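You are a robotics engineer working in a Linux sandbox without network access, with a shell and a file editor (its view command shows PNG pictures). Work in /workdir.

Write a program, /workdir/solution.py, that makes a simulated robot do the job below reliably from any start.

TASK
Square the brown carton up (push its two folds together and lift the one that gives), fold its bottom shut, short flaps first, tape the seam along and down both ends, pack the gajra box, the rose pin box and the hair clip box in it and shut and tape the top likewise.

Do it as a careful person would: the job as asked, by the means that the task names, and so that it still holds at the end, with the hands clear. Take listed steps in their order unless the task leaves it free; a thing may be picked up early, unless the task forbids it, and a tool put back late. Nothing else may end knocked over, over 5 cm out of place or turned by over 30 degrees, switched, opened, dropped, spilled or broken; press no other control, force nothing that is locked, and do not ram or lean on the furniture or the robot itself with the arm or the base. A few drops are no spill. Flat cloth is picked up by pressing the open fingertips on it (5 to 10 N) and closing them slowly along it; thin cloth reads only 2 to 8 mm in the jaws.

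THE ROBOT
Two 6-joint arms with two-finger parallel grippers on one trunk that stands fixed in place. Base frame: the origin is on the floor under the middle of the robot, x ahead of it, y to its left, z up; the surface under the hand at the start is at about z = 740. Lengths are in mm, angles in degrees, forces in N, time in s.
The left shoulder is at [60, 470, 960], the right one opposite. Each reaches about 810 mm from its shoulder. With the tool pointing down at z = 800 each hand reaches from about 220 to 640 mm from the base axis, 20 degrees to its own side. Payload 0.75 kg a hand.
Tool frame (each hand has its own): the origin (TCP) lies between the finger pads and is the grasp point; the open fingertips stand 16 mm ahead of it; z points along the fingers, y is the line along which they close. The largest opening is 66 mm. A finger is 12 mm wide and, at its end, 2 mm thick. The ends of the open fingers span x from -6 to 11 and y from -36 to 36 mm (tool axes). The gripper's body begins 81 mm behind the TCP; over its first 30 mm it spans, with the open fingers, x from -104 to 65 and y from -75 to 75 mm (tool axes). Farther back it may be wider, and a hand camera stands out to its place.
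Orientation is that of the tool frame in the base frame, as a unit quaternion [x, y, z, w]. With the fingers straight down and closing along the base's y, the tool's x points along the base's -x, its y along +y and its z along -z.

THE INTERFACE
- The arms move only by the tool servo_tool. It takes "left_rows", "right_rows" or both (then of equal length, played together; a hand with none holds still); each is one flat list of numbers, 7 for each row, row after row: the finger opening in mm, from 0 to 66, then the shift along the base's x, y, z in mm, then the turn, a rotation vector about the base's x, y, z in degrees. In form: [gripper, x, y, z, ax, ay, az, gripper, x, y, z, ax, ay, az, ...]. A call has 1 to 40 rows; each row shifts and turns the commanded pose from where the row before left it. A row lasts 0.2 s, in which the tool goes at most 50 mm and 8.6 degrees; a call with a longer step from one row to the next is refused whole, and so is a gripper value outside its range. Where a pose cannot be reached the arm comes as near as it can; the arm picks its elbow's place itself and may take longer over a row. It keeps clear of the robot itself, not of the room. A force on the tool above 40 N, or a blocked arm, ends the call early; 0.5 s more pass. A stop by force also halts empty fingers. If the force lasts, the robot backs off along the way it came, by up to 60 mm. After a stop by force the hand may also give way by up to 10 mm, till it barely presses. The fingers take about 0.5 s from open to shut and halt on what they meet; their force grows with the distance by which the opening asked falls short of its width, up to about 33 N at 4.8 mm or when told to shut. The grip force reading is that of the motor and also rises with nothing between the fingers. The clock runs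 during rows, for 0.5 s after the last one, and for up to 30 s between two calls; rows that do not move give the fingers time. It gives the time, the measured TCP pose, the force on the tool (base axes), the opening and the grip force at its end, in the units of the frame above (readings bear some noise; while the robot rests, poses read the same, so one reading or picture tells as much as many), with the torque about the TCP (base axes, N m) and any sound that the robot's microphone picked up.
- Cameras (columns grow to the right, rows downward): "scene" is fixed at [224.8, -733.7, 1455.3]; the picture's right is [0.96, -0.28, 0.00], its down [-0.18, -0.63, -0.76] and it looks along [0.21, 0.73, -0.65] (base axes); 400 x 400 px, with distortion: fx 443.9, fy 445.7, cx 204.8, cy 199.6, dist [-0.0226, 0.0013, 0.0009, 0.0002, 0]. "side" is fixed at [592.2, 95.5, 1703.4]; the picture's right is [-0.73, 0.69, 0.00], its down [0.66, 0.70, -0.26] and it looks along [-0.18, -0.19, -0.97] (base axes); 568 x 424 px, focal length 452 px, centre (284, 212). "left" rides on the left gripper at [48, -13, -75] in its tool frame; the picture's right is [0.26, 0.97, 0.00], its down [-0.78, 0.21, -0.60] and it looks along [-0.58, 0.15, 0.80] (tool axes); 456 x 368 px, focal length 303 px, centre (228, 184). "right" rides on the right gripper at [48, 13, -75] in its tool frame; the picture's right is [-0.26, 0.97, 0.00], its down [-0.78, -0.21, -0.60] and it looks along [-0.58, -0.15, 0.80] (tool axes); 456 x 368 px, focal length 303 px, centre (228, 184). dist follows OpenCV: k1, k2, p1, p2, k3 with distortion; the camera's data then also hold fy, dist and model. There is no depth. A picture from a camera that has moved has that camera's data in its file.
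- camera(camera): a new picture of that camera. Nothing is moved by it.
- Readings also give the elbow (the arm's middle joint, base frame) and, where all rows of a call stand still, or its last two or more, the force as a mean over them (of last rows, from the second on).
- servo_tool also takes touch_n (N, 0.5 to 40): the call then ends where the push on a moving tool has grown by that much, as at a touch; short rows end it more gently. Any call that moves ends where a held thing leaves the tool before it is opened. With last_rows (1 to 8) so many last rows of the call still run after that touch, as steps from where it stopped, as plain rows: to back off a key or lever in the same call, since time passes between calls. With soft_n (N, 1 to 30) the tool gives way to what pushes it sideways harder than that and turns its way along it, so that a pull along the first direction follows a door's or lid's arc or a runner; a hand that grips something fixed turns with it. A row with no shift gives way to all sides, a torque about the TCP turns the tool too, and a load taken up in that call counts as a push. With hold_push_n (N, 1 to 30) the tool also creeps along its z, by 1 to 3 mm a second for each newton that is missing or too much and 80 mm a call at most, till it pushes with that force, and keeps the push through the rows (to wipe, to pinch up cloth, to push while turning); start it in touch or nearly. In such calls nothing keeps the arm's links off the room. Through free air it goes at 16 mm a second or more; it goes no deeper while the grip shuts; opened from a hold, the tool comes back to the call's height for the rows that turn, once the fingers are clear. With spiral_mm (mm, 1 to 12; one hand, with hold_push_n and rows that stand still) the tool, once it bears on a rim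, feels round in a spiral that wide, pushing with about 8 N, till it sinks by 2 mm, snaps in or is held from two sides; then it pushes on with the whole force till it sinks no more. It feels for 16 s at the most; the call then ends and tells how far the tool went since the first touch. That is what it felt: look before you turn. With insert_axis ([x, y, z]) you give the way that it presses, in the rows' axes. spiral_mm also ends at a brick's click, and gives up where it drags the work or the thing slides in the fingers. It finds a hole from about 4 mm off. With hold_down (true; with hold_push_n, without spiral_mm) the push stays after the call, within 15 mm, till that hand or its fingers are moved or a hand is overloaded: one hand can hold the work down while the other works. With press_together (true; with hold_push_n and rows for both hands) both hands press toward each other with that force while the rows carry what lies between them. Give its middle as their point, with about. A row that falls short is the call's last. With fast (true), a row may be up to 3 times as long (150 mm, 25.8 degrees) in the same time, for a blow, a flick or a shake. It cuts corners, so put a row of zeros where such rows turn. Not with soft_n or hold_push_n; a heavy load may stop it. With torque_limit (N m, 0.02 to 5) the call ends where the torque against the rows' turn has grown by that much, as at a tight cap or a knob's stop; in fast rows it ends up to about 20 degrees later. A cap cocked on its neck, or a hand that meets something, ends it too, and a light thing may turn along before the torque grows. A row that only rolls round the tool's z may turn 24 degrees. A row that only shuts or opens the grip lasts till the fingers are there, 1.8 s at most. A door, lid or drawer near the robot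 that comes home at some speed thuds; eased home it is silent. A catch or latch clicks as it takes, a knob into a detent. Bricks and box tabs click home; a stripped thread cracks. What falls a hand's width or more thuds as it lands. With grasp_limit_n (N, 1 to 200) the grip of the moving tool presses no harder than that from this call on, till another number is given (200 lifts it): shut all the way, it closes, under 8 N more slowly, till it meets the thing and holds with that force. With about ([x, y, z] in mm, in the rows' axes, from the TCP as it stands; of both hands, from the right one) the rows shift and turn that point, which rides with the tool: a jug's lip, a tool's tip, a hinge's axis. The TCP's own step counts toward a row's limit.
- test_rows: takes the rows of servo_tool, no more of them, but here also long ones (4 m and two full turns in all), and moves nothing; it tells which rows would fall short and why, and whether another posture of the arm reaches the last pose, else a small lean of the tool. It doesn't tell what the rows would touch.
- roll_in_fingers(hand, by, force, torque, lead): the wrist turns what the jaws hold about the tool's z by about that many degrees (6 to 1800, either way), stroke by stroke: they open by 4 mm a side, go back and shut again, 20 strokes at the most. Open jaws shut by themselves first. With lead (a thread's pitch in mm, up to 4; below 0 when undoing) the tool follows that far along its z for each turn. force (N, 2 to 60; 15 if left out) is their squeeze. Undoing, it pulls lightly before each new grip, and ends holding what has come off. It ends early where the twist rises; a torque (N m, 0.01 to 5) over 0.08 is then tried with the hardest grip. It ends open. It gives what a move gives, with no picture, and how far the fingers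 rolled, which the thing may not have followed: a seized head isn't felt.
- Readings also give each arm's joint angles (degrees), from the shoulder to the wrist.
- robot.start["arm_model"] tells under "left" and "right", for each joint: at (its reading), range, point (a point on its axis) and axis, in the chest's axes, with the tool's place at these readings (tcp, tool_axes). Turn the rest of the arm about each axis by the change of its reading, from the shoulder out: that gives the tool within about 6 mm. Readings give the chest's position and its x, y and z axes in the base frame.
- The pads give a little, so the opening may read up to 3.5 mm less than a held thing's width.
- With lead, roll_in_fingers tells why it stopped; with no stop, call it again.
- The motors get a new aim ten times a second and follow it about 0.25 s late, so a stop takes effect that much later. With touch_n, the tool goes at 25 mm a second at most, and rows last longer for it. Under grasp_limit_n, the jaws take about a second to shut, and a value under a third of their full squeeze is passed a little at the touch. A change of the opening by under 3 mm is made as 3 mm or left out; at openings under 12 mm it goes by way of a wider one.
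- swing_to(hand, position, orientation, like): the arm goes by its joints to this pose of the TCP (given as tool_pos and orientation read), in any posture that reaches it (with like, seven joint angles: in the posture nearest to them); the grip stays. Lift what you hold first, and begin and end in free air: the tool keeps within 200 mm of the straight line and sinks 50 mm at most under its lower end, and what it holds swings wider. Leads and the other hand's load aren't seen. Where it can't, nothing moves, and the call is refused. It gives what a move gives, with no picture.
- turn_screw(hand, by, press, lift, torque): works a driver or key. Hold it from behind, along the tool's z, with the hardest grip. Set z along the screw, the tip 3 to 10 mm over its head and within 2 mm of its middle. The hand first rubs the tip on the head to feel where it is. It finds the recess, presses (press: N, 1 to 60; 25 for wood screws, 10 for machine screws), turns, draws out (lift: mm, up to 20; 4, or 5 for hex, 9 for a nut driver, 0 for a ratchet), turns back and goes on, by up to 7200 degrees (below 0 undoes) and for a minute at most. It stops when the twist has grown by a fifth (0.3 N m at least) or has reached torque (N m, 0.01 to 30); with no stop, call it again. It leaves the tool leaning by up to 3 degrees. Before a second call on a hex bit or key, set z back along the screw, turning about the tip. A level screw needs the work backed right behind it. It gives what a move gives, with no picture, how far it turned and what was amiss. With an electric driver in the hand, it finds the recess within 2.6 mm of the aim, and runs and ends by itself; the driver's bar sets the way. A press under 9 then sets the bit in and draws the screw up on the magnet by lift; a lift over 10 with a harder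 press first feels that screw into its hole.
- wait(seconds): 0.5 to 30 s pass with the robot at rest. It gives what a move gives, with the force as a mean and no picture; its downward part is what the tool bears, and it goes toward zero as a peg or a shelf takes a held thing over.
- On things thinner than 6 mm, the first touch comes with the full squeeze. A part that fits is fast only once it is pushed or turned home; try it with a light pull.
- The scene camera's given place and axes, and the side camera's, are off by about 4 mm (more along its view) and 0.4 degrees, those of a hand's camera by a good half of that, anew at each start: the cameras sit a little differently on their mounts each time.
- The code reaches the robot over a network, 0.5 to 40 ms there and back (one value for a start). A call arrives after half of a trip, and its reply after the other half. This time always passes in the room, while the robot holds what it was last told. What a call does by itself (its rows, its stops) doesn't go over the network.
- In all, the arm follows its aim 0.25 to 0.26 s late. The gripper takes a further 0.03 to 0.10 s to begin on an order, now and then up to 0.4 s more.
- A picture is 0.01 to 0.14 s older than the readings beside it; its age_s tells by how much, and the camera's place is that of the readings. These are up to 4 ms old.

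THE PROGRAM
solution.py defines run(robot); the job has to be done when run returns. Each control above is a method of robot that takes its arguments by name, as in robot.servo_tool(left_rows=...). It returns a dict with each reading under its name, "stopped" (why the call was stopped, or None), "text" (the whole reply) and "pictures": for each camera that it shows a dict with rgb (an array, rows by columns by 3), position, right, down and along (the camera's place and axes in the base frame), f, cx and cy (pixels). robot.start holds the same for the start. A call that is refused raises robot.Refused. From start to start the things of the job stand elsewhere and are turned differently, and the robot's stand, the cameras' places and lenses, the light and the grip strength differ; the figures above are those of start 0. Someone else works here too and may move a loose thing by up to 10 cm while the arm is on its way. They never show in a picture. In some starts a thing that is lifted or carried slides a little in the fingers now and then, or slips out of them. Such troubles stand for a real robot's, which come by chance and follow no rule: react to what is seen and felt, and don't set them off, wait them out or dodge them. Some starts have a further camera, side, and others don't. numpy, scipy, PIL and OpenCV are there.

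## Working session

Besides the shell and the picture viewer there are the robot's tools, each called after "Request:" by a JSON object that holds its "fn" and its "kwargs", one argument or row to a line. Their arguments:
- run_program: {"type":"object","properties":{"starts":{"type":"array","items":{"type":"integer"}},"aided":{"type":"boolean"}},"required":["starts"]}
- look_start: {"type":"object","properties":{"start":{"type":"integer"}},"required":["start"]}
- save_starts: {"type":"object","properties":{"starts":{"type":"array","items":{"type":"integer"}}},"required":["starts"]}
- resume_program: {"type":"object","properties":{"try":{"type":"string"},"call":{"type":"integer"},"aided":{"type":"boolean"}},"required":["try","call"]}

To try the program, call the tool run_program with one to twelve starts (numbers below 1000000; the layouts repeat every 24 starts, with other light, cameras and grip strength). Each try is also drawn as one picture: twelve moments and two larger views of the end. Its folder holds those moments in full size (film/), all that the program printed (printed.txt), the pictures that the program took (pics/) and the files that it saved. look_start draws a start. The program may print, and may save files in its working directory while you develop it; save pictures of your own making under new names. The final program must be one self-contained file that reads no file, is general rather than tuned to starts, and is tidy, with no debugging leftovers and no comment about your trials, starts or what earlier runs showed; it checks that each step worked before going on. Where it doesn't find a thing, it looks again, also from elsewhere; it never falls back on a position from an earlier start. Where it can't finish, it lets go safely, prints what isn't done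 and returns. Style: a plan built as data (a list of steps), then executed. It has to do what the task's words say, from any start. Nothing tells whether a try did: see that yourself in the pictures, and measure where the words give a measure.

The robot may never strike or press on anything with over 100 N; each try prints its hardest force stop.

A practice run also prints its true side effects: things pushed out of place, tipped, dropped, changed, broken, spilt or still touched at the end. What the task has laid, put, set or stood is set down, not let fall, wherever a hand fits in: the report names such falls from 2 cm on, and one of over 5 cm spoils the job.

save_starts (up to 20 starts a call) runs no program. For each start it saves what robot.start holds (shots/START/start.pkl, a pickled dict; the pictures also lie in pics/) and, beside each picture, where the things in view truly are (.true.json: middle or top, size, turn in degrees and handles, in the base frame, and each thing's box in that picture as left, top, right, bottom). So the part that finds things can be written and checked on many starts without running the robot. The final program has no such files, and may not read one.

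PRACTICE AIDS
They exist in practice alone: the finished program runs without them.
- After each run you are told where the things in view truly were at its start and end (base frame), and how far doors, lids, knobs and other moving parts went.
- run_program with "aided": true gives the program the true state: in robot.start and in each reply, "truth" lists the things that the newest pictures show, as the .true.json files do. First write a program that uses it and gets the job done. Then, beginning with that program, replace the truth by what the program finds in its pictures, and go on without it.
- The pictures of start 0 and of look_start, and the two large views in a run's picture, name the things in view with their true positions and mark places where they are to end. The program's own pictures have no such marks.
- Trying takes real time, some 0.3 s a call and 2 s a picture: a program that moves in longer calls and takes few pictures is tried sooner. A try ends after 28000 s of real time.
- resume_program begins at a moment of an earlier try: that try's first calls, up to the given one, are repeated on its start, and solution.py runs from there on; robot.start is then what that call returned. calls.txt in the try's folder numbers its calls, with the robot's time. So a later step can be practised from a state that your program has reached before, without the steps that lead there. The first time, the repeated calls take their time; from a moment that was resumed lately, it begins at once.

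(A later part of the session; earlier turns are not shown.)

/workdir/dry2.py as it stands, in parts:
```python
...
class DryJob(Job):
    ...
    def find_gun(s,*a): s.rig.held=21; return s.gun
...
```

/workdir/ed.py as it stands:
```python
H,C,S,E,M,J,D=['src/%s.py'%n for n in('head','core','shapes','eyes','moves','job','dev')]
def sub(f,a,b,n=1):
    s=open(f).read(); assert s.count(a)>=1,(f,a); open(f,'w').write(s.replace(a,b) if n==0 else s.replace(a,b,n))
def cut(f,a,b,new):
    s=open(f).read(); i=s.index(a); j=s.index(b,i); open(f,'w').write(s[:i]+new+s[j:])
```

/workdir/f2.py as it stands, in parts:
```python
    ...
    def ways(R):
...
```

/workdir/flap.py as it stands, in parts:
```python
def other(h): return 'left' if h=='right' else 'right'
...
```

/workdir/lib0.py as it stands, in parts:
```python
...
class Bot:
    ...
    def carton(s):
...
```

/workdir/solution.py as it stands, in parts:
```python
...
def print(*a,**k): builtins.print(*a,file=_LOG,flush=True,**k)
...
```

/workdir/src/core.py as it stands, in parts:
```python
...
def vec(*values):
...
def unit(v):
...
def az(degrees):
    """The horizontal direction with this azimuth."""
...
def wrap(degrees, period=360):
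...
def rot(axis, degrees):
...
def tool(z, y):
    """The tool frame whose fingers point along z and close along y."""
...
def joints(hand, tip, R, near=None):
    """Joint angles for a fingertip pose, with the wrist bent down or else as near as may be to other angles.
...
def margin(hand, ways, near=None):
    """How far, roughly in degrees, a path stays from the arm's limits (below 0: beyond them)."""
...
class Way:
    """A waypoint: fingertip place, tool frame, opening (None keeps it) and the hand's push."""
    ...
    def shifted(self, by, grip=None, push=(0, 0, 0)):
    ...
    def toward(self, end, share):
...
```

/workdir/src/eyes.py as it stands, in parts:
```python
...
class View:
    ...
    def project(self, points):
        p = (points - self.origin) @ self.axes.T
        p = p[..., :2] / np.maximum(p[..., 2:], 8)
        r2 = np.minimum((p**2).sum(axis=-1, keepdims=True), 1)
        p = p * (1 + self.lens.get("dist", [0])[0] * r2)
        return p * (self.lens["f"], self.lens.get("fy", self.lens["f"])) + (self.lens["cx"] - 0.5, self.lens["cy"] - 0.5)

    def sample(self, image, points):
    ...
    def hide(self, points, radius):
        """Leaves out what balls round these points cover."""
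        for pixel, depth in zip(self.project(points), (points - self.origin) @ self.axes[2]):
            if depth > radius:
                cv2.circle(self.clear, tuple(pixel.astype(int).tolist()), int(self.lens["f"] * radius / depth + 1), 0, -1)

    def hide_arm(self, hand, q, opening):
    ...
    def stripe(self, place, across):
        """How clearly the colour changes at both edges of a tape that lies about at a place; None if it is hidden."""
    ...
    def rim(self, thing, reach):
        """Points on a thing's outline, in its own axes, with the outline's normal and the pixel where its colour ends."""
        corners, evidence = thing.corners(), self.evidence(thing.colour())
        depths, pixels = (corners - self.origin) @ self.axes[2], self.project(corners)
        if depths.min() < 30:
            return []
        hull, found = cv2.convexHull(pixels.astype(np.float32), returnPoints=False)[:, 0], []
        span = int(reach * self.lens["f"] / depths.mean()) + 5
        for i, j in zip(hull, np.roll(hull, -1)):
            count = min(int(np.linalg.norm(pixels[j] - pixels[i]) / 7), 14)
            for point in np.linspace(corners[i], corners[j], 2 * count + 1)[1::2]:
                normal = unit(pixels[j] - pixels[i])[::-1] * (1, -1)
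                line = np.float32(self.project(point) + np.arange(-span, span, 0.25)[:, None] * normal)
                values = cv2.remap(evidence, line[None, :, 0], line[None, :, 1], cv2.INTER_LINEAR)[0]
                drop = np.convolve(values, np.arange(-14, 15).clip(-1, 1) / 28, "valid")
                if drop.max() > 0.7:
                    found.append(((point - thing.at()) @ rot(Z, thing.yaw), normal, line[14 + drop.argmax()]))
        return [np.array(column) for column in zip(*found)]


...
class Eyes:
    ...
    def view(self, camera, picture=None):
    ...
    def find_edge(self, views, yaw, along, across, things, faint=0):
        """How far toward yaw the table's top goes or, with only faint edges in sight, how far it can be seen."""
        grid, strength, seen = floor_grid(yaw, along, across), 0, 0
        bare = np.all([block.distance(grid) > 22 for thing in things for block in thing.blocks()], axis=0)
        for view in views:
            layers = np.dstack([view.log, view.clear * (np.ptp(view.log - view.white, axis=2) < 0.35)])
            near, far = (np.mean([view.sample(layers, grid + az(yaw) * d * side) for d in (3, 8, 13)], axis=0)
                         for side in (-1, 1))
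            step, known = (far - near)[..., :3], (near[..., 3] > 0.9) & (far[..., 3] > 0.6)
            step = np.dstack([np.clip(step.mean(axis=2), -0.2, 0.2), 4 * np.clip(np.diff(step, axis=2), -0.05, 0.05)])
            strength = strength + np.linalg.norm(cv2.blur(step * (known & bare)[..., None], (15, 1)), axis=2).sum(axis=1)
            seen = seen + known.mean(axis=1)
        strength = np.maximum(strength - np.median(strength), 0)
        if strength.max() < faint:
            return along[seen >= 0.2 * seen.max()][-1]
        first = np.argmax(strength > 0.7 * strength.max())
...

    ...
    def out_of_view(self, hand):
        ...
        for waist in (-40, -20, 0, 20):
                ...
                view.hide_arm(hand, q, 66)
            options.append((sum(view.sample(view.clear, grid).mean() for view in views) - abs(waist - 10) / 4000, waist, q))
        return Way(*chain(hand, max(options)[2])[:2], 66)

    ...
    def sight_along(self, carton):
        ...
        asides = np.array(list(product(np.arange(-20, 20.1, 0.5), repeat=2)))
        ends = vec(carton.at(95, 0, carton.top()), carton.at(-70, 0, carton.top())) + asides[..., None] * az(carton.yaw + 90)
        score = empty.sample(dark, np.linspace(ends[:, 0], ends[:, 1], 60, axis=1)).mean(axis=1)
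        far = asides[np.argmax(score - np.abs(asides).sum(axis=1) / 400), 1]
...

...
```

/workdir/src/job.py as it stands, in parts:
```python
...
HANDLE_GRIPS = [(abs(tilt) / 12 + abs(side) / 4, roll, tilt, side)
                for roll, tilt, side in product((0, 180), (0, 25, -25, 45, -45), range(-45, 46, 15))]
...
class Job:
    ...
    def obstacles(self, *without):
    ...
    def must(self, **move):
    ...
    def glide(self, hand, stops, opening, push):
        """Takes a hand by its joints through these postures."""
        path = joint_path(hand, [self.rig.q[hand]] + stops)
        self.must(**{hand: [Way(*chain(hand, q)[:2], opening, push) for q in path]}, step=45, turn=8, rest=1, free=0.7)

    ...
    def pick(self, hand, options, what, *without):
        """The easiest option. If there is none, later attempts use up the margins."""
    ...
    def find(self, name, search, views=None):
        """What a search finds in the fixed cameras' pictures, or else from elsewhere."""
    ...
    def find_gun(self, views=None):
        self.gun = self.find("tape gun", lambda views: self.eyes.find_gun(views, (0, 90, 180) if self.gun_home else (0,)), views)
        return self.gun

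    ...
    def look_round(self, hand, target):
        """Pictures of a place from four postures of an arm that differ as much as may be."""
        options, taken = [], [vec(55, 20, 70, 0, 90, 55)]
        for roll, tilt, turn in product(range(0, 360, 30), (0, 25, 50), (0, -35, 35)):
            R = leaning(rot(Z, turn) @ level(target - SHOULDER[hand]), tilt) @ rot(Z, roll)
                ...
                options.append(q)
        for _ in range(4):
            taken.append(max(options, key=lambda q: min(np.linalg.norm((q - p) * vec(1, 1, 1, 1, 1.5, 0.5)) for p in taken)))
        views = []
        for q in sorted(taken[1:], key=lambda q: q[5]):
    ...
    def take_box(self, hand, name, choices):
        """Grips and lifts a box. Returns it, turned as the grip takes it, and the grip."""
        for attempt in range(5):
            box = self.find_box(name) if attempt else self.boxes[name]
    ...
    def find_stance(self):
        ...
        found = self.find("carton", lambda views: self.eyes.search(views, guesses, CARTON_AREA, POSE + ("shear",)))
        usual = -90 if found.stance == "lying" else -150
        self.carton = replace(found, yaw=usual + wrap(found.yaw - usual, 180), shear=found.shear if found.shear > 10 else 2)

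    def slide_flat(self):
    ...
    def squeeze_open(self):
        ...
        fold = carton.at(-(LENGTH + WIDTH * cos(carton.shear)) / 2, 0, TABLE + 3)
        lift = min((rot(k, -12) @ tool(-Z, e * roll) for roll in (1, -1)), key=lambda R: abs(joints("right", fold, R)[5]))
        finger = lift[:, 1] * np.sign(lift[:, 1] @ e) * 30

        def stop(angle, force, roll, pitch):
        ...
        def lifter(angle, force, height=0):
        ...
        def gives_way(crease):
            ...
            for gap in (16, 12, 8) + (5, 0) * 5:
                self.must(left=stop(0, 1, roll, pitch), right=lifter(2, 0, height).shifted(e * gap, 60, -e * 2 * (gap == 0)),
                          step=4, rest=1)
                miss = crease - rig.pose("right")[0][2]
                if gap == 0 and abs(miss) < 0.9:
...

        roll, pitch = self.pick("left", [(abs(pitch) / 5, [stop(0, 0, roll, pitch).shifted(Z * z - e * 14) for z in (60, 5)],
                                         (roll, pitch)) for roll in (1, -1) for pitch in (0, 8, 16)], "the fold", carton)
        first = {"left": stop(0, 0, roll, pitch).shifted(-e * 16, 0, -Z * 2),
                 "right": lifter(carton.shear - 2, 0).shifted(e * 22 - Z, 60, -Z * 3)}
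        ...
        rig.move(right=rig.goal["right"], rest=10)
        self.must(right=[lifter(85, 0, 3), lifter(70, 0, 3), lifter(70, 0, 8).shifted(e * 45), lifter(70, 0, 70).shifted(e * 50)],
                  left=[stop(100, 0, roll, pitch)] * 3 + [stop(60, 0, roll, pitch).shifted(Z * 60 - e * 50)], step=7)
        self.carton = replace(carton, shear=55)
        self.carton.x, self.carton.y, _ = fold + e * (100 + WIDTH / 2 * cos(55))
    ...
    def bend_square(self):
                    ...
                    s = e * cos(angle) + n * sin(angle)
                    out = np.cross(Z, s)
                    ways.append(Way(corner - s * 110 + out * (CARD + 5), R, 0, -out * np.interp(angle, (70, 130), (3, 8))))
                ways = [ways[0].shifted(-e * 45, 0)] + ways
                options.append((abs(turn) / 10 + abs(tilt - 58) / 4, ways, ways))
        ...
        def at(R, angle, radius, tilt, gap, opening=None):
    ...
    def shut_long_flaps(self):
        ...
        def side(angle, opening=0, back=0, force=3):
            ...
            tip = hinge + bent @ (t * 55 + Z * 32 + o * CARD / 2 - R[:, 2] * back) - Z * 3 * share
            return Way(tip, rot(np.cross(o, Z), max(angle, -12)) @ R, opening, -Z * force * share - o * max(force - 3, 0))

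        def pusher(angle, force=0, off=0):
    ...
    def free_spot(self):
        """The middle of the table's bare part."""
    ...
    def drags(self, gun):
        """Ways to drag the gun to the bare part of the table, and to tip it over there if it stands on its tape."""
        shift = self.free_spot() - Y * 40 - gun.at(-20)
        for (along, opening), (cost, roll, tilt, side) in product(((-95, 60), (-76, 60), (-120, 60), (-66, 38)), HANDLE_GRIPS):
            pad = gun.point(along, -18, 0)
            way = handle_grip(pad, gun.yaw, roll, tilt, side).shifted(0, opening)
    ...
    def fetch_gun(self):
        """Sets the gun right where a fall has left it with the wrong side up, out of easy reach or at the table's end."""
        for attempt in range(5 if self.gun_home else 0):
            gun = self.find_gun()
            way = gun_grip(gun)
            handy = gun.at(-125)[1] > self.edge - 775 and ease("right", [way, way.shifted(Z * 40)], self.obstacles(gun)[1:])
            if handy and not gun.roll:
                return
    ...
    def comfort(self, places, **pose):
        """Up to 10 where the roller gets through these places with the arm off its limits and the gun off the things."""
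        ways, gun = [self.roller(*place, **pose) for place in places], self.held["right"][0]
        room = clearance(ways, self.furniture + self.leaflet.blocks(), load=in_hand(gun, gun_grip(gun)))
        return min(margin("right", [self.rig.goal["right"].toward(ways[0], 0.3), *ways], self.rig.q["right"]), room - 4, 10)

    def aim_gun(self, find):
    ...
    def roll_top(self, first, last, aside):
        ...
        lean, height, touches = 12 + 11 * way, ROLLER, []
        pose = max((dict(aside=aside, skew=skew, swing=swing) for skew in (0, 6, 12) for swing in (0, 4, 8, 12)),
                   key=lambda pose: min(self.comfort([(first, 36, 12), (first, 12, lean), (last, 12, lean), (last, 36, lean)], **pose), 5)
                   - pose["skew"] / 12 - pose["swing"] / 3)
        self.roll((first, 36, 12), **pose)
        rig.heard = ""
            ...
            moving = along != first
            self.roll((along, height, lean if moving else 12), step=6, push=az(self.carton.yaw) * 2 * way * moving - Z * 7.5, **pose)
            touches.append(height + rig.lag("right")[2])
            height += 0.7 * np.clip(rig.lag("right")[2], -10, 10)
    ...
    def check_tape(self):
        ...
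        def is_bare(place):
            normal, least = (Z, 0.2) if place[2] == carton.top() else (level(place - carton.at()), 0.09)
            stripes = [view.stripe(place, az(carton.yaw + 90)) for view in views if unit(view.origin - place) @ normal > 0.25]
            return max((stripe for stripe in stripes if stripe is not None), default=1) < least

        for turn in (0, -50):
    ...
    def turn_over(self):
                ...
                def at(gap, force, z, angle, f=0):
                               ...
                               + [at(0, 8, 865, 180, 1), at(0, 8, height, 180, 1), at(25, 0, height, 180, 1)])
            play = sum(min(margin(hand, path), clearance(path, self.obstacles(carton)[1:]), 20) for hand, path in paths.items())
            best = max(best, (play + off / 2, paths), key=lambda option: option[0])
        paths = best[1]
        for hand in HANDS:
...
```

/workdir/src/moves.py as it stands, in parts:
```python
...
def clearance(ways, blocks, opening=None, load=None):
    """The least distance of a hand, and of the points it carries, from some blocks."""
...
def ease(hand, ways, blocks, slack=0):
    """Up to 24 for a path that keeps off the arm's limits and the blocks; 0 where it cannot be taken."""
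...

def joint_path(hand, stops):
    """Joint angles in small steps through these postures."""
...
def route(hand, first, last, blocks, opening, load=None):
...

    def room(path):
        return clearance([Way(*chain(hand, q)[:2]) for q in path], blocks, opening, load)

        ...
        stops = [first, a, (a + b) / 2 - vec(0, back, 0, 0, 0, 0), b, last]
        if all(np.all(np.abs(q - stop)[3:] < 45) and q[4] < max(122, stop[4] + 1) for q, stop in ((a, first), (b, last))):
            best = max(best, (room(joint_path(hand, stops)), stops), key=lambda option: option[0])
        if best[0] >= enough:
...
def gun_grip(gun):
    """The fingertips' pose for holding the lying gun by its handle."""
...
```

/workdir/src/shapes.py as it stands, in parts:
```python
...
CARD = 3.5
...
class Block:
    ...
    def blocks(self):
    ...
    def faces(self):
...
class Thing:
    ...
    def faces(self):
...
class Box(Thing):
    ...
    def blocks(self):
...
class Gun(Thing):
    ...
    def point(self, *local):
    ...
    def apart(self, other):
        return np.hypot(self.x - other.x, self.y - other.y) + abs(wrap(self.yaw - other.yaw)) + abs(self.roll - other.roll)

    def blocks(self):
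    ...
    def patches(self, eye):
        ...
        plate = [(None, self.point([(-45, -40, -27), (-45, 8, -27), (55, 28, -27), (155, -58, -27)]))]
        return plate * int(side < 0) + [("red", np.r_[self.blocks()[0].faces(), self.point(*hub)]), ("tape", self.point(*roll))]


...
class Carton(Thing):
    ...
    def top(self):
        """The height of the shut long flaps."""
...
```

```bash
cd /workdir && cat src/dev.py | cut -c1-170
```

```text
import pickle, builtins, traceback, time, json
np.set_printoptions(precision=0,suppress=True,linewidth=200)
_LOG=open('log.txt','a')
def print(*a,**k): builtins.print(*a,file=_LOG,flush=True,**k)
TRUTH={}; SHOTS=[]; SNAPS=[]; OPT=globals().get('OPT',{})
class Spy:
    def __init__(s,robot): s.r=robot; s.start=robot.start; s.Refused=robot.Refused; s.last=robot.start; s.n=OPT.get('call',0); s.take(robot.start)
    def take(s,r):
        for t in r.get('truth',[]): TRUTH[t['name']]=t; t['n']=s.n
        if 'left_tool_pos' in r: s.last=r
        for k in r:
            if 'out of reach' in k: print('   SHORT',k[:5],r[k][:130])
        if r.get('heard') and (OPT.get('verbose') or set(r['heard'].split(', '))-{'rip','snap'}): print('   HEARD',r['heard'].replace(', ',' '))
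        if r.get('stopped'): print('   STOPPED',r['stopped'][:110])
        return r
    def __getattr__(s,name):
        if name.startswith('__'): raise AttributeError(name)
        def f(**kw):
            s.n+=1; r=s.take(getattr(s.r,name)(**kw))
            if name=='camera': SHOTS.append((s.n,kw['camera'],{k:v for k,v in s.last.items() if k not in('text','pictures','arm_model','truth')},dict(TRUTH)))
            return r
        return f
def true_carton(like):
    T=TRUTH
    if 'brown carton left wall' not in T or 'brown carton back wall' not in T: return None
    L,B=T['brown carton left wall'],T['brown carton back wall']; e=vec(*B['centre'])-vec(*B['pivot']); k=vec(*L['axis']); a=L['now']
    pl=vec(*L['pivot']); pb=vec(*B['pivot']); e=unit(e); c=2*vec(*L['centre'])-pl; s=unit(vec(*L['centre'])-pl)
    F=T.get('brown carton'); m=(vec(*F['centre'])+vec(*B['centre']))/2 if F and F.get('n')==B.get('n') else vec(*B['centre'])+(vec(*L['centre'])-pl)*np.sign((vec(*L['cent
    yaw=like.yaw+wrap(azimuth(e)-like.yaw,180); out=replace(like,x=m[0],y=m[1],yaw=yaw,shear=a if like.stance!='upright' else 180-a); out.z=m[2]; out.tilt=np.degrees(np.a
    if like.stance!='lying':
        for n in('front','back','left','right'):
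            f=T.get(f"brown carton {n} {'top' if like.stance=='upright' else 'bottom'} flap")
            if f: d=vec(*f['pivot'])-m; setattr(out,SIDES[int(round((azimuth(d)-yaw)/90))%4],f['now'])
    return out
def cs(c): return f"{c.x:.0f},{c.y:.0f},{c.yaw:.0f} sh{c.shear:.0f}"+(f" f{c.near:.0f},{c.right:.0f},{c.far:.0f},{c.left:.0f}" if c.stance!='lying' else '')
def truegun(R):
    from scipy.optimize import least_squares
    g=TRUTH['red tape gun']; cc=vec(*g['centre']); d=cc-vec(*g['handles'][0]); G0=R@HALF_TURN@DOWN
    G=rmat(least_squares(lambda w:np.r_[rmat(w)@G0@vec(93.7,17.8,0)-d,(np.degrees(np.arccos((rmat(w)@G0)[2,2]))-g['tilt'])*1.5,.3*w@G0[:,0]],vec(0,0,0)).x)@G0
    return cc+G@vec(141.5,-50.5,0),G,G0
def status(job):
    rig=job.rig; o=f"[{rig.reading['time_s']:.0f}|{rig.robot.n}]"
    for h in HANDS:
        p,R=rig.pose(h)
        if h in job.rests and np.linalg.norm(p-job.rests[h].tip)<30: continue
        if h not in OPT.get('hands',HANDS): continue
        o+=f" {h[0].upper()}{p.round().astype(int)} e{(p-rig.goal[h].tip).round().astype(int)} F{rig.force(h).round().astype(int)} g{rig.width(h):.1f}"+(f" lag{lag:.0f}" 
    c=job.carton and true_carton(job.carton)
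    if c: o+=' T '+cs(c)+(f' tilt{c.tilt:.0f}' if 1.5<c.tilt<88.5 else '')
    g=TRUTH.get('red tape gun')
    if g and g['tilt']>25 and job.carton:
        r,G,G0=truegun(rig.pose('right')[1]); r=r-c.at(z=c.top()); t=az(c.yaw)
        o+=f" roller{vec(r@t,r@az(c.yaw-90),r[2])} lean{np.degrees(np.arctan2(-G[:,0]@t,-G[2,0])):.0f} sw{np.degrees(np.arcsin(G[:,0]@np.cross(t,Z))):.0f} tw{np.degrees(n
    return o.replace('[ ','[').replace('  ',' ').replace('  ',' ')
def wrap_method(cls,name,after):
    f=getattr(cls,name)
    def g(s,*a,**k):
        r=f(s,*a,**k); after(s,r,*a,**k); return r
    setattr(cls,name,g)
def _fc(s,r,*a,**k):
    c=true_carton(r)
    if c and (OPT.get('all') or r.apart(c)>8 or abs(r.shear-c.shear)>6 or max(abs(r.left-c.left),abs(r.right-c.right))>15): print(f"  carton {cs(r)} err {r.x-c.x:.0f},{r.
def _th(name,r,tag):
    t=TRUTH.get(name)
    if t and r and not OPT.get('all') and np.hypot(r.x-t['centre'][0],r.y-t['centre'][1])+abs(wrap(r.yaw-t['yaw'],180))<7: return
    if t and r: print(f"  {tag} {name[:5]} {r.x:.0f},{r.y:.0f},{r.yaw:.0f} err {r.x-t['centre'][0]:.0f},{r.y-t['centre'][1]:.0f},{wrap(r.yaw-t['yaw'],180):.0f}")
    else: print(' ',tag,name,r and (round(r.x),round(r.y),round(r.yaw)))
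wrap_method(Job,'find_carton',_fc)
wrap_method(Job,'find_flaps',_fc)
wrap_method(Job,'find_stance',lambda s,r:_fc(s,s.carton))
def _hm(s,thing):
    match=Match(s.views(),thing,100); share,area=match.share(thing); d=match.climb(thing,8,2,pull=2).apart(thing)
    if share<.6 or d>8: print(f'  moved? {type(thing).__name__} share {share:.2f} area {area:.0f} d {d:.0f}')
    return area>1200 and (share<0.3 or d>15)
Eyes.has_moved=_hm
wrap_method(Job,'find_box',lambda s,r,n,*a:_th(n,r,'box'))
wrap_method(Job,'find_gun',lambda s,r,*a:_th('red tape gun',r,'gun'))
wrap_method(Eyes,'close_look',lambda s,r,h,t:_th(getattr(t,'name','red tape gun'),r,'close '+h))
def _cal(s,r):
    print(f"  table {s.front:.0f},{s.edge:.0f} leaflet {s.leaflet.x:.0f},{s.leaflet.y:.0f} carton {cs(s.carton)} T {cs(true_carton(s.carton)) if true_carton(s.carton) els
wrap_method(Job,'take_stock',lambda s,r,v:_cal(s,r))
JOB=[]; NT=[]; STEP=[0]
for _n in('roll_top','roll_wall'): wrap_method(Job,_n,lambda s,r,*a,n=_n:print(' ',n,*[round(x) for x in a],'rips',r,s.rig.heard.replace('rip','R').replace('snap','S').re
def _pic(s,r,*p,**k):
    if OPT.get('wp') and len(p)==2 and p[0][:2]==(136,36): [s.rig.robot.camera(camera=c) for c in s.eyes.fixed]
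wrap_method(Job,'roll',_pic)
_sa=Eyes.sight_along
def _sight(s,c):
    f=_sa(s,c)
    def g(n):
        r=f(n); print('  nose',r and f'{r.aside:.0f},{r.z-n.z:.0f} sw{r.swing:.0f}',status(JOB[0]).split(' T ')[-1]); return r
    return g
Eyes.sight_along=_sight
_TR=open('trace.txt','w')
def _mv(s,r,**k):
    import sys
    f=sys._getframe(2); names=[]
    while f and len(names)<2:
        if f.f_code.co_name not in('g','f','must','_checked','shift','<lambda>','execute'): names.append(f.f_code.co_name)
        f=f.f_back
    builtins.print(STEP[-1],'<'.join(names),status(JOB[0]),s.reading.get('heard',''),s.stop[:60],file=_TR,flush=True)
    if (OPT.get('verbose') or STEP[-1] in OPT.get('vs',())) and not k.get('free'):
        if OPT.get('verbose',0)>1: s.robot.camera(camera=OPT.get('cam','side'))
        print('  ',status(JOB[0]))
wrap_method(Rig,'move',_mv)
_move=Rig.move
def _checked(s,**kw):
    for h in HANDS:
        if h in kw and not kw.get('free'):
            ws=kw[h] if isinstance(kw[h],list) else [kw[h]]; mg=margin(h,[s.goal[h]]+ws,s.q[h])
            if mg<0: print('   margin',h,ws[-1].tip.round(),s.q[h].round(),'->',joints(h,ws[-1].tip,ws[-1].R,s.q[h]).round(),round(mg))
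    return _move(s,**kw)
Rig.move=_checked
_st=View.stripe; STR={}
def _stripe(v,p,a):
    r=_st(v,p,a)
    if r is not None: k=tuple(p.round()); STR[k]=max(STR.get(k,0),r)
    return r
View.stripe=_stripe
_ct=Job.check_tape
def check_tape(s):
    STR.clear(); s.gaps+=list(s.carton.tape())*3*OPT.get('once',0)
    try: _ct(s)
    finally: print('  stripes',*[[int(100*STR.get(tuple(p.round()),-.01)) for p in ps] for ps in s.carton.tape().values()])
SEALING[-1]=(check_tape,)
def flat(o):
    if isinstance(o,(Job,Rig,Eyes,Way,Block,Thing)): return ('@',type(o).__name__,{k:flat(v) for k,v in o.__dict__.items() if k not in('robot','reading','first') and not(
    if isinstance(o,dict): return {k:flat(v) for k,v in o.items()}
    if isinstance(o,(list,tuple)): return [flat(v) for v in o]
    return o
def unflat(o):
    if isinstance(o,tuple) and len(o)==3 and isinstance(o[0],str) and o[0]=='@':
        x=object.__new__(globals()[o[1]]); x.__dict__.update({k:unflat(v) for k,v in o[2].items()}); return x
    if isinstance(o,dict): return {k:unflat(v) for k,v in o.items()}
    if isinstance(o,list): return [unflat(v) for v in o]
    return o
def upgrade(job):
    e=job.eyes
    if 'doubt' in e.__dict__:
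        e.brown={k:v['carton'] for k,v in e.__dict__.pop('doubt').items()}; e.decoys=np.zeros((0,4,3))
        if job.leaflet: e.set_decoys([],job.leaflet.faces(),[quad(vec(job.front+x,job.edge-y,TABLE),X*50,Y*50) for x,y in product(range(50,600,100),(860,960,1060))])
def run(robot):
    import zlib
    if OPT.get('states'): OPT.update(OPT['states'][min(OPT['states'],key=lambda t:abs(t-robot.start['time_s']))])
    spy=Spy(robot); job=Job(spy); first=OPT.get('first',0); t0=time.time()
    if 'state' in OPT:
        st,T=pickle.loads(zlib.decompress(OPT['state'])); old=unflat(st); TRUTH.update(T)
        for k in('rig','eyes'): getattr(job,k).__dict__.update(old.__dict__.pop(k).__dict__)
        job.__dict__.update(old.__dict__); upgrade(job)
    JOB.append(job); i=-1; LAST=OPT.get('last',first+OPT.get('n',99)-1)
    class Done(Exception): pass
    def snap(i): SNAPS.append((i,spy.last['time_s'],spy.n,zlib.compress(pickle.dumps((flat(job),TRUTH)))))
    skip=[first]
    def logged(i,action):
        def f(job,*a):
            if i<skip[0]: return
            skip[0]=0; snap(i); STEP.append(i)
            if i>LAST: raise Done
            print(f'== {i} {action.__name__} {" ".join(str(x)[:5] for x in a)} {status(job)}')
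            try: action(job,*a)
            except (Trouble,spy.Refused) as e:
                tb=traceback.extract_tb(e.__traceback__); print('!! TROUBLE',[f'{t.name}:{t.lineno}' for t in tb][1:][-4:])
                spy.camera(camera=job.eyes.fixed[-1]); print('  ',status(job))
                NT.append(i)
                if OPT.get('plain') or len(NT)>=OPT.get('cap',4) or NT.count(i)>=OPT.get('cap1',3): raise RuntimeError(str(e))
                raise
        return f
    try:
        for name,steps in PLAN:
            mine=[]
            for action,*a in steps: i+=1; mine.append((logged(i,action),*a))
            if not execute(job,name,mine): print('!! GAVE UP',name); break
        else: snap(i+1); print('== END',status(job))
    except Done: print('== PAUSE',status(job))
    except Exception as e:
        tb=traceback.extract_tb(e.__traceback__); print('!! FAILED',repr(e),[f'{t.name}:{t.lineno}' for t in tb][-5:])
        for c in job.eyes.fixed: spy.camera(camera=c)
        print(status(job))
    print(f'real {time.time()-t0:.0f}s')
    pickle.dump((SNAPS,SHOTS),open('data.pkl','wb'))
```

```bash
cd /workdir && (time OMP_NUM_THREADS=1 ./dry2.py 0 5 14 > /tmp/dry_before.txt 2>&1); tail -5 /tmp/dry_before.txt | cut -c1-250; wc /tmp/dry_before.txt
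cat > e81.py <<'EOF'
from ed import *
sub(S,'''        return np.hypot(self.x - other.x, self.y - other.y) + abs(wrap(self.yaw - other.yaw)) + abs(self.roll - other.roll)
''','''        turn = abs(wrap(self.yaw - other.yaw)) + abs(self.roll - other.roll)
        return np.hypot(self.x - other.x, self.y - other.y) + turn
''')
sub(S,'''        return plate * int(side < 0) + [("red", np.r_[self.blocks()[0].faces(), self.point(*hub)]), ("tape", self.point(*roll))]
''','''        red = np.r_[self.blocks()[0].faces(), self.point(*hub)]
        return plate * int(side < 0) + [("red", red), ("tape", self.point(*roll))]
''')
sub(E,'''        return p * (self.lens["f"], self.lens.get("fy", self.lens["f"])) + (self.lens["cx"] - 0.5, self.lens["cy"] - 0.5)
''','''        return p * (self.lens["f"], self.lens.get("fy", self.lens["f"])) + (self.lens["cx"], self.lens["cy"]) - 0.5
''')
sub(E,'''                cv2.circle(self.clear, tuple(pixel.astype(int).tolist()), int(self.lens["f"] * radius / depth + 1), 0, -1)
''','''                size = int(self.lens["f"] * radius / depth + 1)
                cv2.circle(self.clear, tuple(pixel.astype(int).tolist()), size, 0, -1)
''')
sub(E,'''"""Points on a thing's outline, in its own axes, with the outline's normal and the pixel where its colour ends."""''',
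      '''"""Points on a thing's outline, in its own axes, each with its normal and the pixel where the colour ends."""''')
sub(E,'''            strength = strength + np.linalg.norm(cv2.blur(step * (known & bare)[..., None], (15, 1)), axis=2).sum(axis=1)
            seen = seen + known.mean(axis=1)
''','''            step = cv2.blur(step * (known & bare)[..., None], (15, 1))
            strength, seen = strength + np.linalg.norm(step, axis=2).sum(axis=1), seen + known.mean(axis=1)
''')
sub(E,'''            options.append((sum(view.sample(view.clear, grid).mean() for view in views) - abs(waist - 10) / 4000, waist, q))
''','''            visible = sum(view.sample(view.clear, grid).mean() for view in views)
            options.append((visible - abs(waist - 10) / 4000, waist, q))
''')
sub(E,'''        ends = vec(carton.at(95, 0, carton.top()), carton.at(-70, 0, carton.top())) + asides[..., None] * az(carton.yaw + 90)
''','''        middles = vec(carton.at(95, 0, carton.top()), carton.at(-70, 0, carton.top()))
        ends = middles + asides[..., None] * az(carton.yaw + 90)
''')
sub(M,'''        if all(np.all(np.abs(q - stop)[3:] < 45) and q[4] < max(122, stop[4] + 1) for q, stop in ((a, first), (b, last))):
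''','''        if is_like(a, first) and is_like(b, last):
''')
sub(M,'''    def room(path):
''','''    def is_like(q, other):
        return np.all(np.abs(q - other)[3:] < 45) and q[4] < max(122, other[4] + 1)

    def room(path):
''')
sub(J,'''        self.gun = self.find("tape gun", lambda views: self.eyes.find_gun(views, (0, 90, 180) if self.gun_home else (0,)), views)
''','''        rolls = (0, 90, 180) if self.gun_home else (0,)
        self.gun = self.find("tape gun", lambda views: self.eyes.find_gun(views, rolls), views)
''')
sub(J,'''        for _ in range(4):
            taken.append(max(options, key=lambda q: min(np.linalg.norm((q - p) * vec(1, 1, 1, 1, 1.5, 0.5)) for p in taken)))
''','''        for _ in options[:4]:
            taken.append(max(options, key=lambda q: min(np.linalg.norm((q - p) * weights) for p in taken)))
''')
sub(J,'''        options, taken = [], [vec(55, 20, 70, 0, 90, 55)]
''','''        options, taken, weights = [], [vec(55, 20, 70, 0, 90, 55)], vec(1, 1, 1, 1, 1.5, 0.5)
''')
sub(J,'''        usual = -90 if found.stance == "lying" else -150
        self.carton = replace(found, yaw=usual + wrap(found.yaw - usual, 180), shear=found.shear if found.shear > 10 else 2)
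''','''        usual, shear = -90 if found.stance == "lying" else -150, found.shear if found.shear > 10 else 2
        self.carton = replace(found, yaw=usual + wrap(found.yaw - usual, 180), shear=shear)
''')
sub(J,'''        lift = min((rot(k, -12) @ tool(-Z, e * roll) for roll in (1, -1)), key=lambda R: abs(joints("right", fold, R)[5]))
''','''        lift = min((rot(k, -12) @ tool(-Z, e * roll) for roll in (1, -1)),
                   key=lambda R: abs(joints("right", fold, R)[5]))
''')
sub(J,'''                self.must(left=stop(0, 1, roll, pitch), right=lifter(2, 0, height).shifted(e * gap, 60, -e * 2 * (gap == 0)),
                          step=4, rest=1)
''','''                self.must(left=stop(0, 1, roll, pitch),
                          right=lifter(2, 0, height).shifted(e * gap, 60, -e * 2 * (gap == 0)), step=4, rest=1)
''')
cut(J,'''        roll, pitch = self.pick("left", [(abs(pitch) / 5''','''        first = {"left": stop''',
'''        options = [(pitch / 5, [stop(0, 0, roll, pitch).shifted(Z * z - e * 14) for z in (60, 5)], (roll, pitch))
                   for roll, pitch in product((1, -1), (0, 8, 16))]
        roll, pitch = self.pick("left", options, "the fold", carton)
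''')
sub(J,'''        self.must(right=[lifter(85, 0, 3), lifter(70, 0, 3), lifter(70, 0, 8).shifted(e * 45), lifter(70, 0, 70).shifted(e * 50)],
''','''        self.must(right=[lifter(85, 0, 3), lifter(70, 0, 3), lifter(70, 0, 8).shifted(e * 45),
                         lifter(70, 0, 70).shifted(e * 50)],
''')
sub(J,'''                    out = np.cross(Z, s)
                    ways.append(Way(corner - s * 110 + out * (CARD + 5), R, 0, -out * np.interp(angle, (70, 130), (3, 8))))
''','''                    out, force = np.cross(Z, s), np.interp(angle, (70, 130), (3, 8))
                    ways.append(Way(corner - s * 110 + out * (CARD + 5), R, 0, -out * force))
''')
sub(J,'''            return Way(tip, rot(np.cross(o, Z), max(angle, -12)) @ R, opening, -Z * force * share - o * max(force - 3, 0))
''','''            push = -Z * force * share - o * max(force - 3, 0)
            return Way(tip, rot(np.cross(o, Z), max(angle, -12)) @ R, opening, push)
''')
sub(J,'''        shift = self.free_spot() - Y * 40 - gun.at(-20)
        for (along, opening), (cost, roll, tilt, side) in product(((-95, 60), (-76, 60), (-120, 60), (-66, 38)), HANDLE_GRIPS):
''','''        shift, places = self.free_spot() - Y * 40 - gun.at(-20), ((-95, 60), (-76, 60), (-120, 60), (-66, 38))
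        for (along, opening), (cost, roll, tilt, side) in product(places, HANDLE_GRIPS):
''')
sub(J,'''"""Sets the gun right where a fall has left it with the wrong side up, out of easy reach or at the table's end."""''',
      '''"""Sets the gun right where a fall has left it wrong side up, out of easy reach or at the table's end."""''')
sub(J,'''            way = gun_grip(gun)
            handy = gun.at(-125)[1] > self.edge - 775 and ease("right", [way, way.shifted(Z * 40)], self.obstacles(gun)[1:])
''','''            ways = [gun_grip(gun), gun_grip(gun).shifted(Z * 40)]
            handy = gun.at(-125)[1] > self.edge - 775 and ease("right", ways, self.obstacles(gun)[1:])
''')
sub(J,'''"""Up to 10 where the roller gets through these places with the arm off its limits and the gun off the things."""''',
      '''"""Up to 10 where the roller passes these places with the arm off its limits and the gun off the things."""''')
sub(J,'''        return min(margin("right", [self.rig.goal["right"].toward(ways[0], 0.3), *ways], self.rig.q["right"]), room - 4, 10)
''','''        play = margin("right", [self.rig.goal["right"].toward(ways[0], 0.3), *ways], self.rig.q["right"])
        return min(play, room - 4, 10)
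''')
cut(J,'''        pose = max((dict(aside=aside, skew=skew''','''        self.roll((first, 36, 12), **pose)''',
'''        places = [(first, 36, 12), (first, 12, lean), (last, 12, lean), (last, 36, lean)]
        pose = max((dict(aside=aside, skew=skew, swing=swing) for skew in (0, 6, 12) for swing in (0, 4, 8, 12)),
                   key=lambda pose: min(self.comfort(places, **pose), 5) - pose["skew"] / 12 - pose["swing"] / 3)
''')
sub(J,'''            self.roll((along, height, lean if moving else 12), step=6, push=az(self.carton.yaw) * 2 * way * moving - Z * 7.5, **pose)
''','''            push = az(self.carton.yaw) * 2 * way * moving - Z * 7.5
            self.roll((along, height, lean if moving else 12), step=6, push=push, **pose)
''')
sub(J,'''            stripes = [view.stripe(place, az(carton.yaw + 90)) for view in views if unit(view.origin - place) @ normal > 0.25]
''','''            stripes = [view.stripe(place, az(carton.yaw + 90)) for view in views
                       if unit(view.origin - place) @ normal > 0.25]
''')
sub(J,'''            play = sum(min(margin(hand, path), clearance(path, self.obstacles(carton)[1:]), 20) for hand, path in paths.items())
''','''            play = sum(min(margin(hand, path), clearance(path, self.obstacles(carton)[1:]), 20)
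                       for hand, path in paths.items())
''')
EOF
python3 e81.py && for f in head core shapes eyes moves job main; do awk -v f=$f 'length>120{print f":"FNR": "$0}' src/$f.py; done; ./b.py cap=8 cap1=4; OMP_NUM_THREADS=1 ./dry2.py 0 5 14 > /tmp/dry_after.txt 2>&1; diff /tmp/dry_before.txt /tmp/dry_after.txt | cut -c1-200 | head -20
```

```text
L0 (13s) 3 pull
L5 (14s) 3 pull, pull
L14 (12s) 
 3 11 49 /tmp/dry_before.txt
real	0m25.569s
user	0m38.813s
sys	0m0.148s
```

```bash
cd /workdir && cat > fin.sh <<'EOF'
#!/bin/bash
cd /workdir && cat src/{head,core,shapes,eyes,moves,job,main}.py > solution.py && python3 -c "compile(open('solution.py').read(),'solution.py','exec')" && md5sum solution.py && wc solution.py
EOF
chmod +x fin.sh && ./fin.sh && cat > lint.py <<'EOF'
import ast,re,collections
src=open('solution.py').read(); t=ast.parse(src)
words=collections.Counter(re.findall(r'[A-Za-z_]\w*',src))
for n in ast.walk(t):
    if isinstance(n,(ast.FunctionDef,ast.ClassDef)) and words[n.name]<2: print('unused def',n.name)
for n in t.body:
    if isinstance(n,ast.Assign):
        for x in ast.walk(n.targets[0]):
            if isinstance(x,ast.Name) and words[x.id]<2: print('unused const',x.id)
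for n in ast.walk(t):
    if isinstance(n,ast.FunctionDef):
        st={x.id for x in ast.walk(n) if isinstance(x,ast.Name) and isinstance(x.ctx,ast.Store)}|{a.arg for a in n.args.args}
        ld={x.id for x in ast.walk(n) if isinstance(x,ast.Name) and isinstance(x.ctx,ast.Load)}
        u=st-ld-{'_','self'}
        if u: print('unused local',n.name,u)
attrs_s={x.attr for x in ast.walk(t) if isinstance(x,ast.Attribute) and isinstance(x.ctx,ast.Store)}
attrs_l={x.attr for x in ast.walk(t) if isinstance(x,ast.Attribute) and isinstance(x.ctx,ast.Load)}
print('attrs',attrs_s-attrs_l)
print([ (i+1,l.strip()) for i,l in enumerate(src.split('\n')) if '#' in l and '-----' not in l])
EOF
python3 lint.py; grep -n -B2 -A2 '^# -----' solution.py | cut -c1-90
```

```text
17be981871526d4aea6524e886059d35  solution.py
  2245  14210 115263 solution.py
unused def run
unused local joint_path {'hand'}
unused local patches {'eye'}
unused local clear_table {'attempt'}
unused local slide_flat {'attempt'}
unused local bring_to {'attempt'}
unused local fetch_gun {'attempt'}
unused local tape_wall {'attempt'}
unused local push_aside {'attempt'}
unused local hand_over {'attempt'}
attrs {'far', 'near'}
[(95, "LENS = {hand: vec(48, 13 * side, -91) for hand, side in MIRROR.items()}  # a hand's camera, from the fingertips"), (98, 'STIFFNESS = vec(60, 250, 220, 30, 100, 30)  # N m per radian'), (99, 'FRICTION = vec(0.28, 0.57, 0.49, 0.11, 0.10, 0.27)  # degrees that a moving joint trails'), (100, 'SAG = vec(0, 1.0, 1.25, 7.0, 5.0, 0)  # degrees per metre of lever'), (576, '# hue of (log R/G, log G/B), how far it may stray either way, and the least saturation'), (2207, '# Each stage is a list of steps. After trouble its stage begins again; steps that are done already do nothing.')]
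10-from scipy.spatial.transform import Rotation
11-
12:# ---------------------------------------------------------------- geometry
13-
14-X, Y, Z = np.eye(3)
--
88-HALF_TURN = rot(Z, 180)
89-
90:# ---------------------------------------------------------------- the arms
91-
92-SHOULDER = {"left": vec(60, 470, 960), "right": vec(60, -470, 960)}
--
347-        return self.move(**{hand: goal.shifted(0, opening, goal.push)}, rest=rest)
348-
349:# ---------------------------------------------------------------- the things
350-
351-BOXES = {"gajra box": vec(125, 52, 36), "hair clip box": vec(85, 50, 34), "rose pin bo
--
572-        Block((places[2] + places[3]) / 2, tool(along, axes[4]), (60, 70, FOREARM + 40
573-
574:# ---------------------------------------------------------------- seeing
575-
576-# hue of (log R/G, log G/B), how far it may stray either way, and the least saturation
--
928-        return find
929-
930:# ---------------------------------------------------------------- planning free moves
931-
932-
--
1052-    return np.column_stack([nose, np.cross(flank, nose), flank])
1053-
1054:# ---------------------------------------------------------------- the job
1055-
1056-SEAM_YAW, FOLD_YAW = 162.0, 150.0
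--
2203-
2204-
2205:# ---------------------------------------------------------------- the plan
2206-
2207-# Each stage is a list of steps. After trouble its stage begins again; steps that are
```

```bash
cd /workdir && cat > e82.py <<'EOF'
from ed import *
import re,ast
sub(M,'def joint_path(hand, stops):','def joint_path(stops):')
sub(M,'joint_path(hand, stops)','joint_path(stops)')
sub(J,'joint_path(hand, [self.rig.q[hand]] + stops)','joint_path([self.rig.q[hand]] + stops)')
s=open(J).read(); L=s.split('\n')
for n in ast.walk(ast.parse(s)):
    if isinstance(n,ast.FunctionDef) and n.name in('clear_table','slide_flat','bring_to','fetch_gun','tape_wall','push_aside','hand_over'):
        for x in ast.walk(n):
            if isinstance(x,ast.For) and isinstance(x.target,ast.Name) and x.target.id=='attempt': L[x.lineno-1]=L[x.lineno-1].replace('for attempt in','for _ in')
open(J,'w').write('\n'.join(L))
for f in (S,E,M,J):
    s=open(f).read(); assert s.startswith('\n# --'); open(f,'w').write('\n'+s)
EOF
python3 e82.py && grep -n "joint_path" *.py src/*.py | grep -v "^e[0-9]\|^solution" | cut -c1-140; ./b.py cap=8 cap1=4; OMP_NUM_THREADS=1 ./dry2.py 0 14 2>&1 | tail -3; ./fin.sh; python3 lint.py | head -5; cp -r src bak/s131
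```

```text
dry2.py:32:    st=_route(hand,first,last,blocks,opening,load); c=clearance([Way(*chain(hand,q)[:2]) for q in joint_path(hand,st)],blocks,ope
dry2.py:33:    if c<0: NOTE.append(f'{[f for f in traceback.extract_stack() if f.name not in("route","go","rest")][-1].name}:{hand[0]} route
t22.py:6:        for q in joint_path('right',[a,b]):
t5.py:5:  for q in joint_path('right',[q0]+HANGING+[vec(32,18,73,-103,-41,100)])[::3]:
x4.py:8:    path=joint_path('right',[rig.q['right']]+TURNING[:2])
x8.py:10:                path=joint_path('right',[rig.q['right']]+stops)
src/job.py:39:        path = joint_path([self.rig.q[hand]] + stops)
src/moves.py:35:def joint_path(stops):
src/moves.py:62:            best = max(best, (room(joint_path(stops)), stops), key=lambda option: option[0])
    raise self._value
TypeError: joint_path() takes 1 positional argument but 2 were given
7dada8a83fb878dcadd480997c38234c  solution.py
  2249  14207 115207 solution.py
unused def run
unused local patches {'eye'}
attrs {'near', 'far'}
[(95, "LENS = {hand: vec(48, 13 * side, -91) for hand, side in MIRROR.items()}  # a hand's camera, from the fingertips"), (98, 'STIFFNESS = vec(60, 250, 220, 30, 100, 30)  # N m per radian'), (99, 'FRICTION = vec(0.28, 0.57, 0.49, 0.11, 0.10, 0.27)  # degrees that a moving joint trails'), (100, 'SAG = vec(0, 1.0, 1.25, 7.0, 5.0, 0)  # degrees per metre of lever'), (578, '# hue of (log R/G, log G/B), how far it may stray either way, and the least saturation'), (2211, '# Each stage is a list of steps. After trouble its stage begins again; steps that are done already do nothing.')]
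```

```bash
cd /workdir && sed -i 's/joint_path(hand,st)/joint_path(st)/' dry2.py && head -12 dry2.py | cut -c1-200; OMP_NUM_THREADS=1 ./dry2.py 0 5 14 2>&1 | tail -3; ./fin.sh
```

```text
#!/usr/bin/env python3
"""dry2.py [layouts...] [last=N]: kinematic dry run of the plan with perfect vision"""
import sys,pickle,glob,time,traceback,lay
exec(''.join(open(f'src/{f}.py').read() for f in('head','core','shapes','eyes','moves','job','main')).replace('rest=3) > 4:','rest=3) > -99:'))
np.set_printoptions(precision=0,suppress=True,linewidth=200)
TAB={0:(208,224,602,-186),1:(250,175,652,-228),2:(255,270,637,-227),3:(208,224,602,-180),4:(208,220,566,-183),5:(255,118,651,-280),6:(252,271,642,-135),7:(255,272,619,-130),8:(208,224,596,-180),9:(250
OPT={k:eval(v) for k,v in(a.split('=') for a in sys.argv[1:] if '=' in a)}
NOTE=[]; V=OPT.get('v',0)
class Bot:
    def __init__(s,d): s.start=pickle.load(open(f'shots/{d}/start.pkl','rb'))
class DryRig(Rig):
    held=3.5
L0 (13s) 3 pull
L5 (14s) 3 pull, pull
L14 (12s) 
7dada8a83fb878dcadd480997c38234c  solution.py
  2249  14207 115207 solution.py
```

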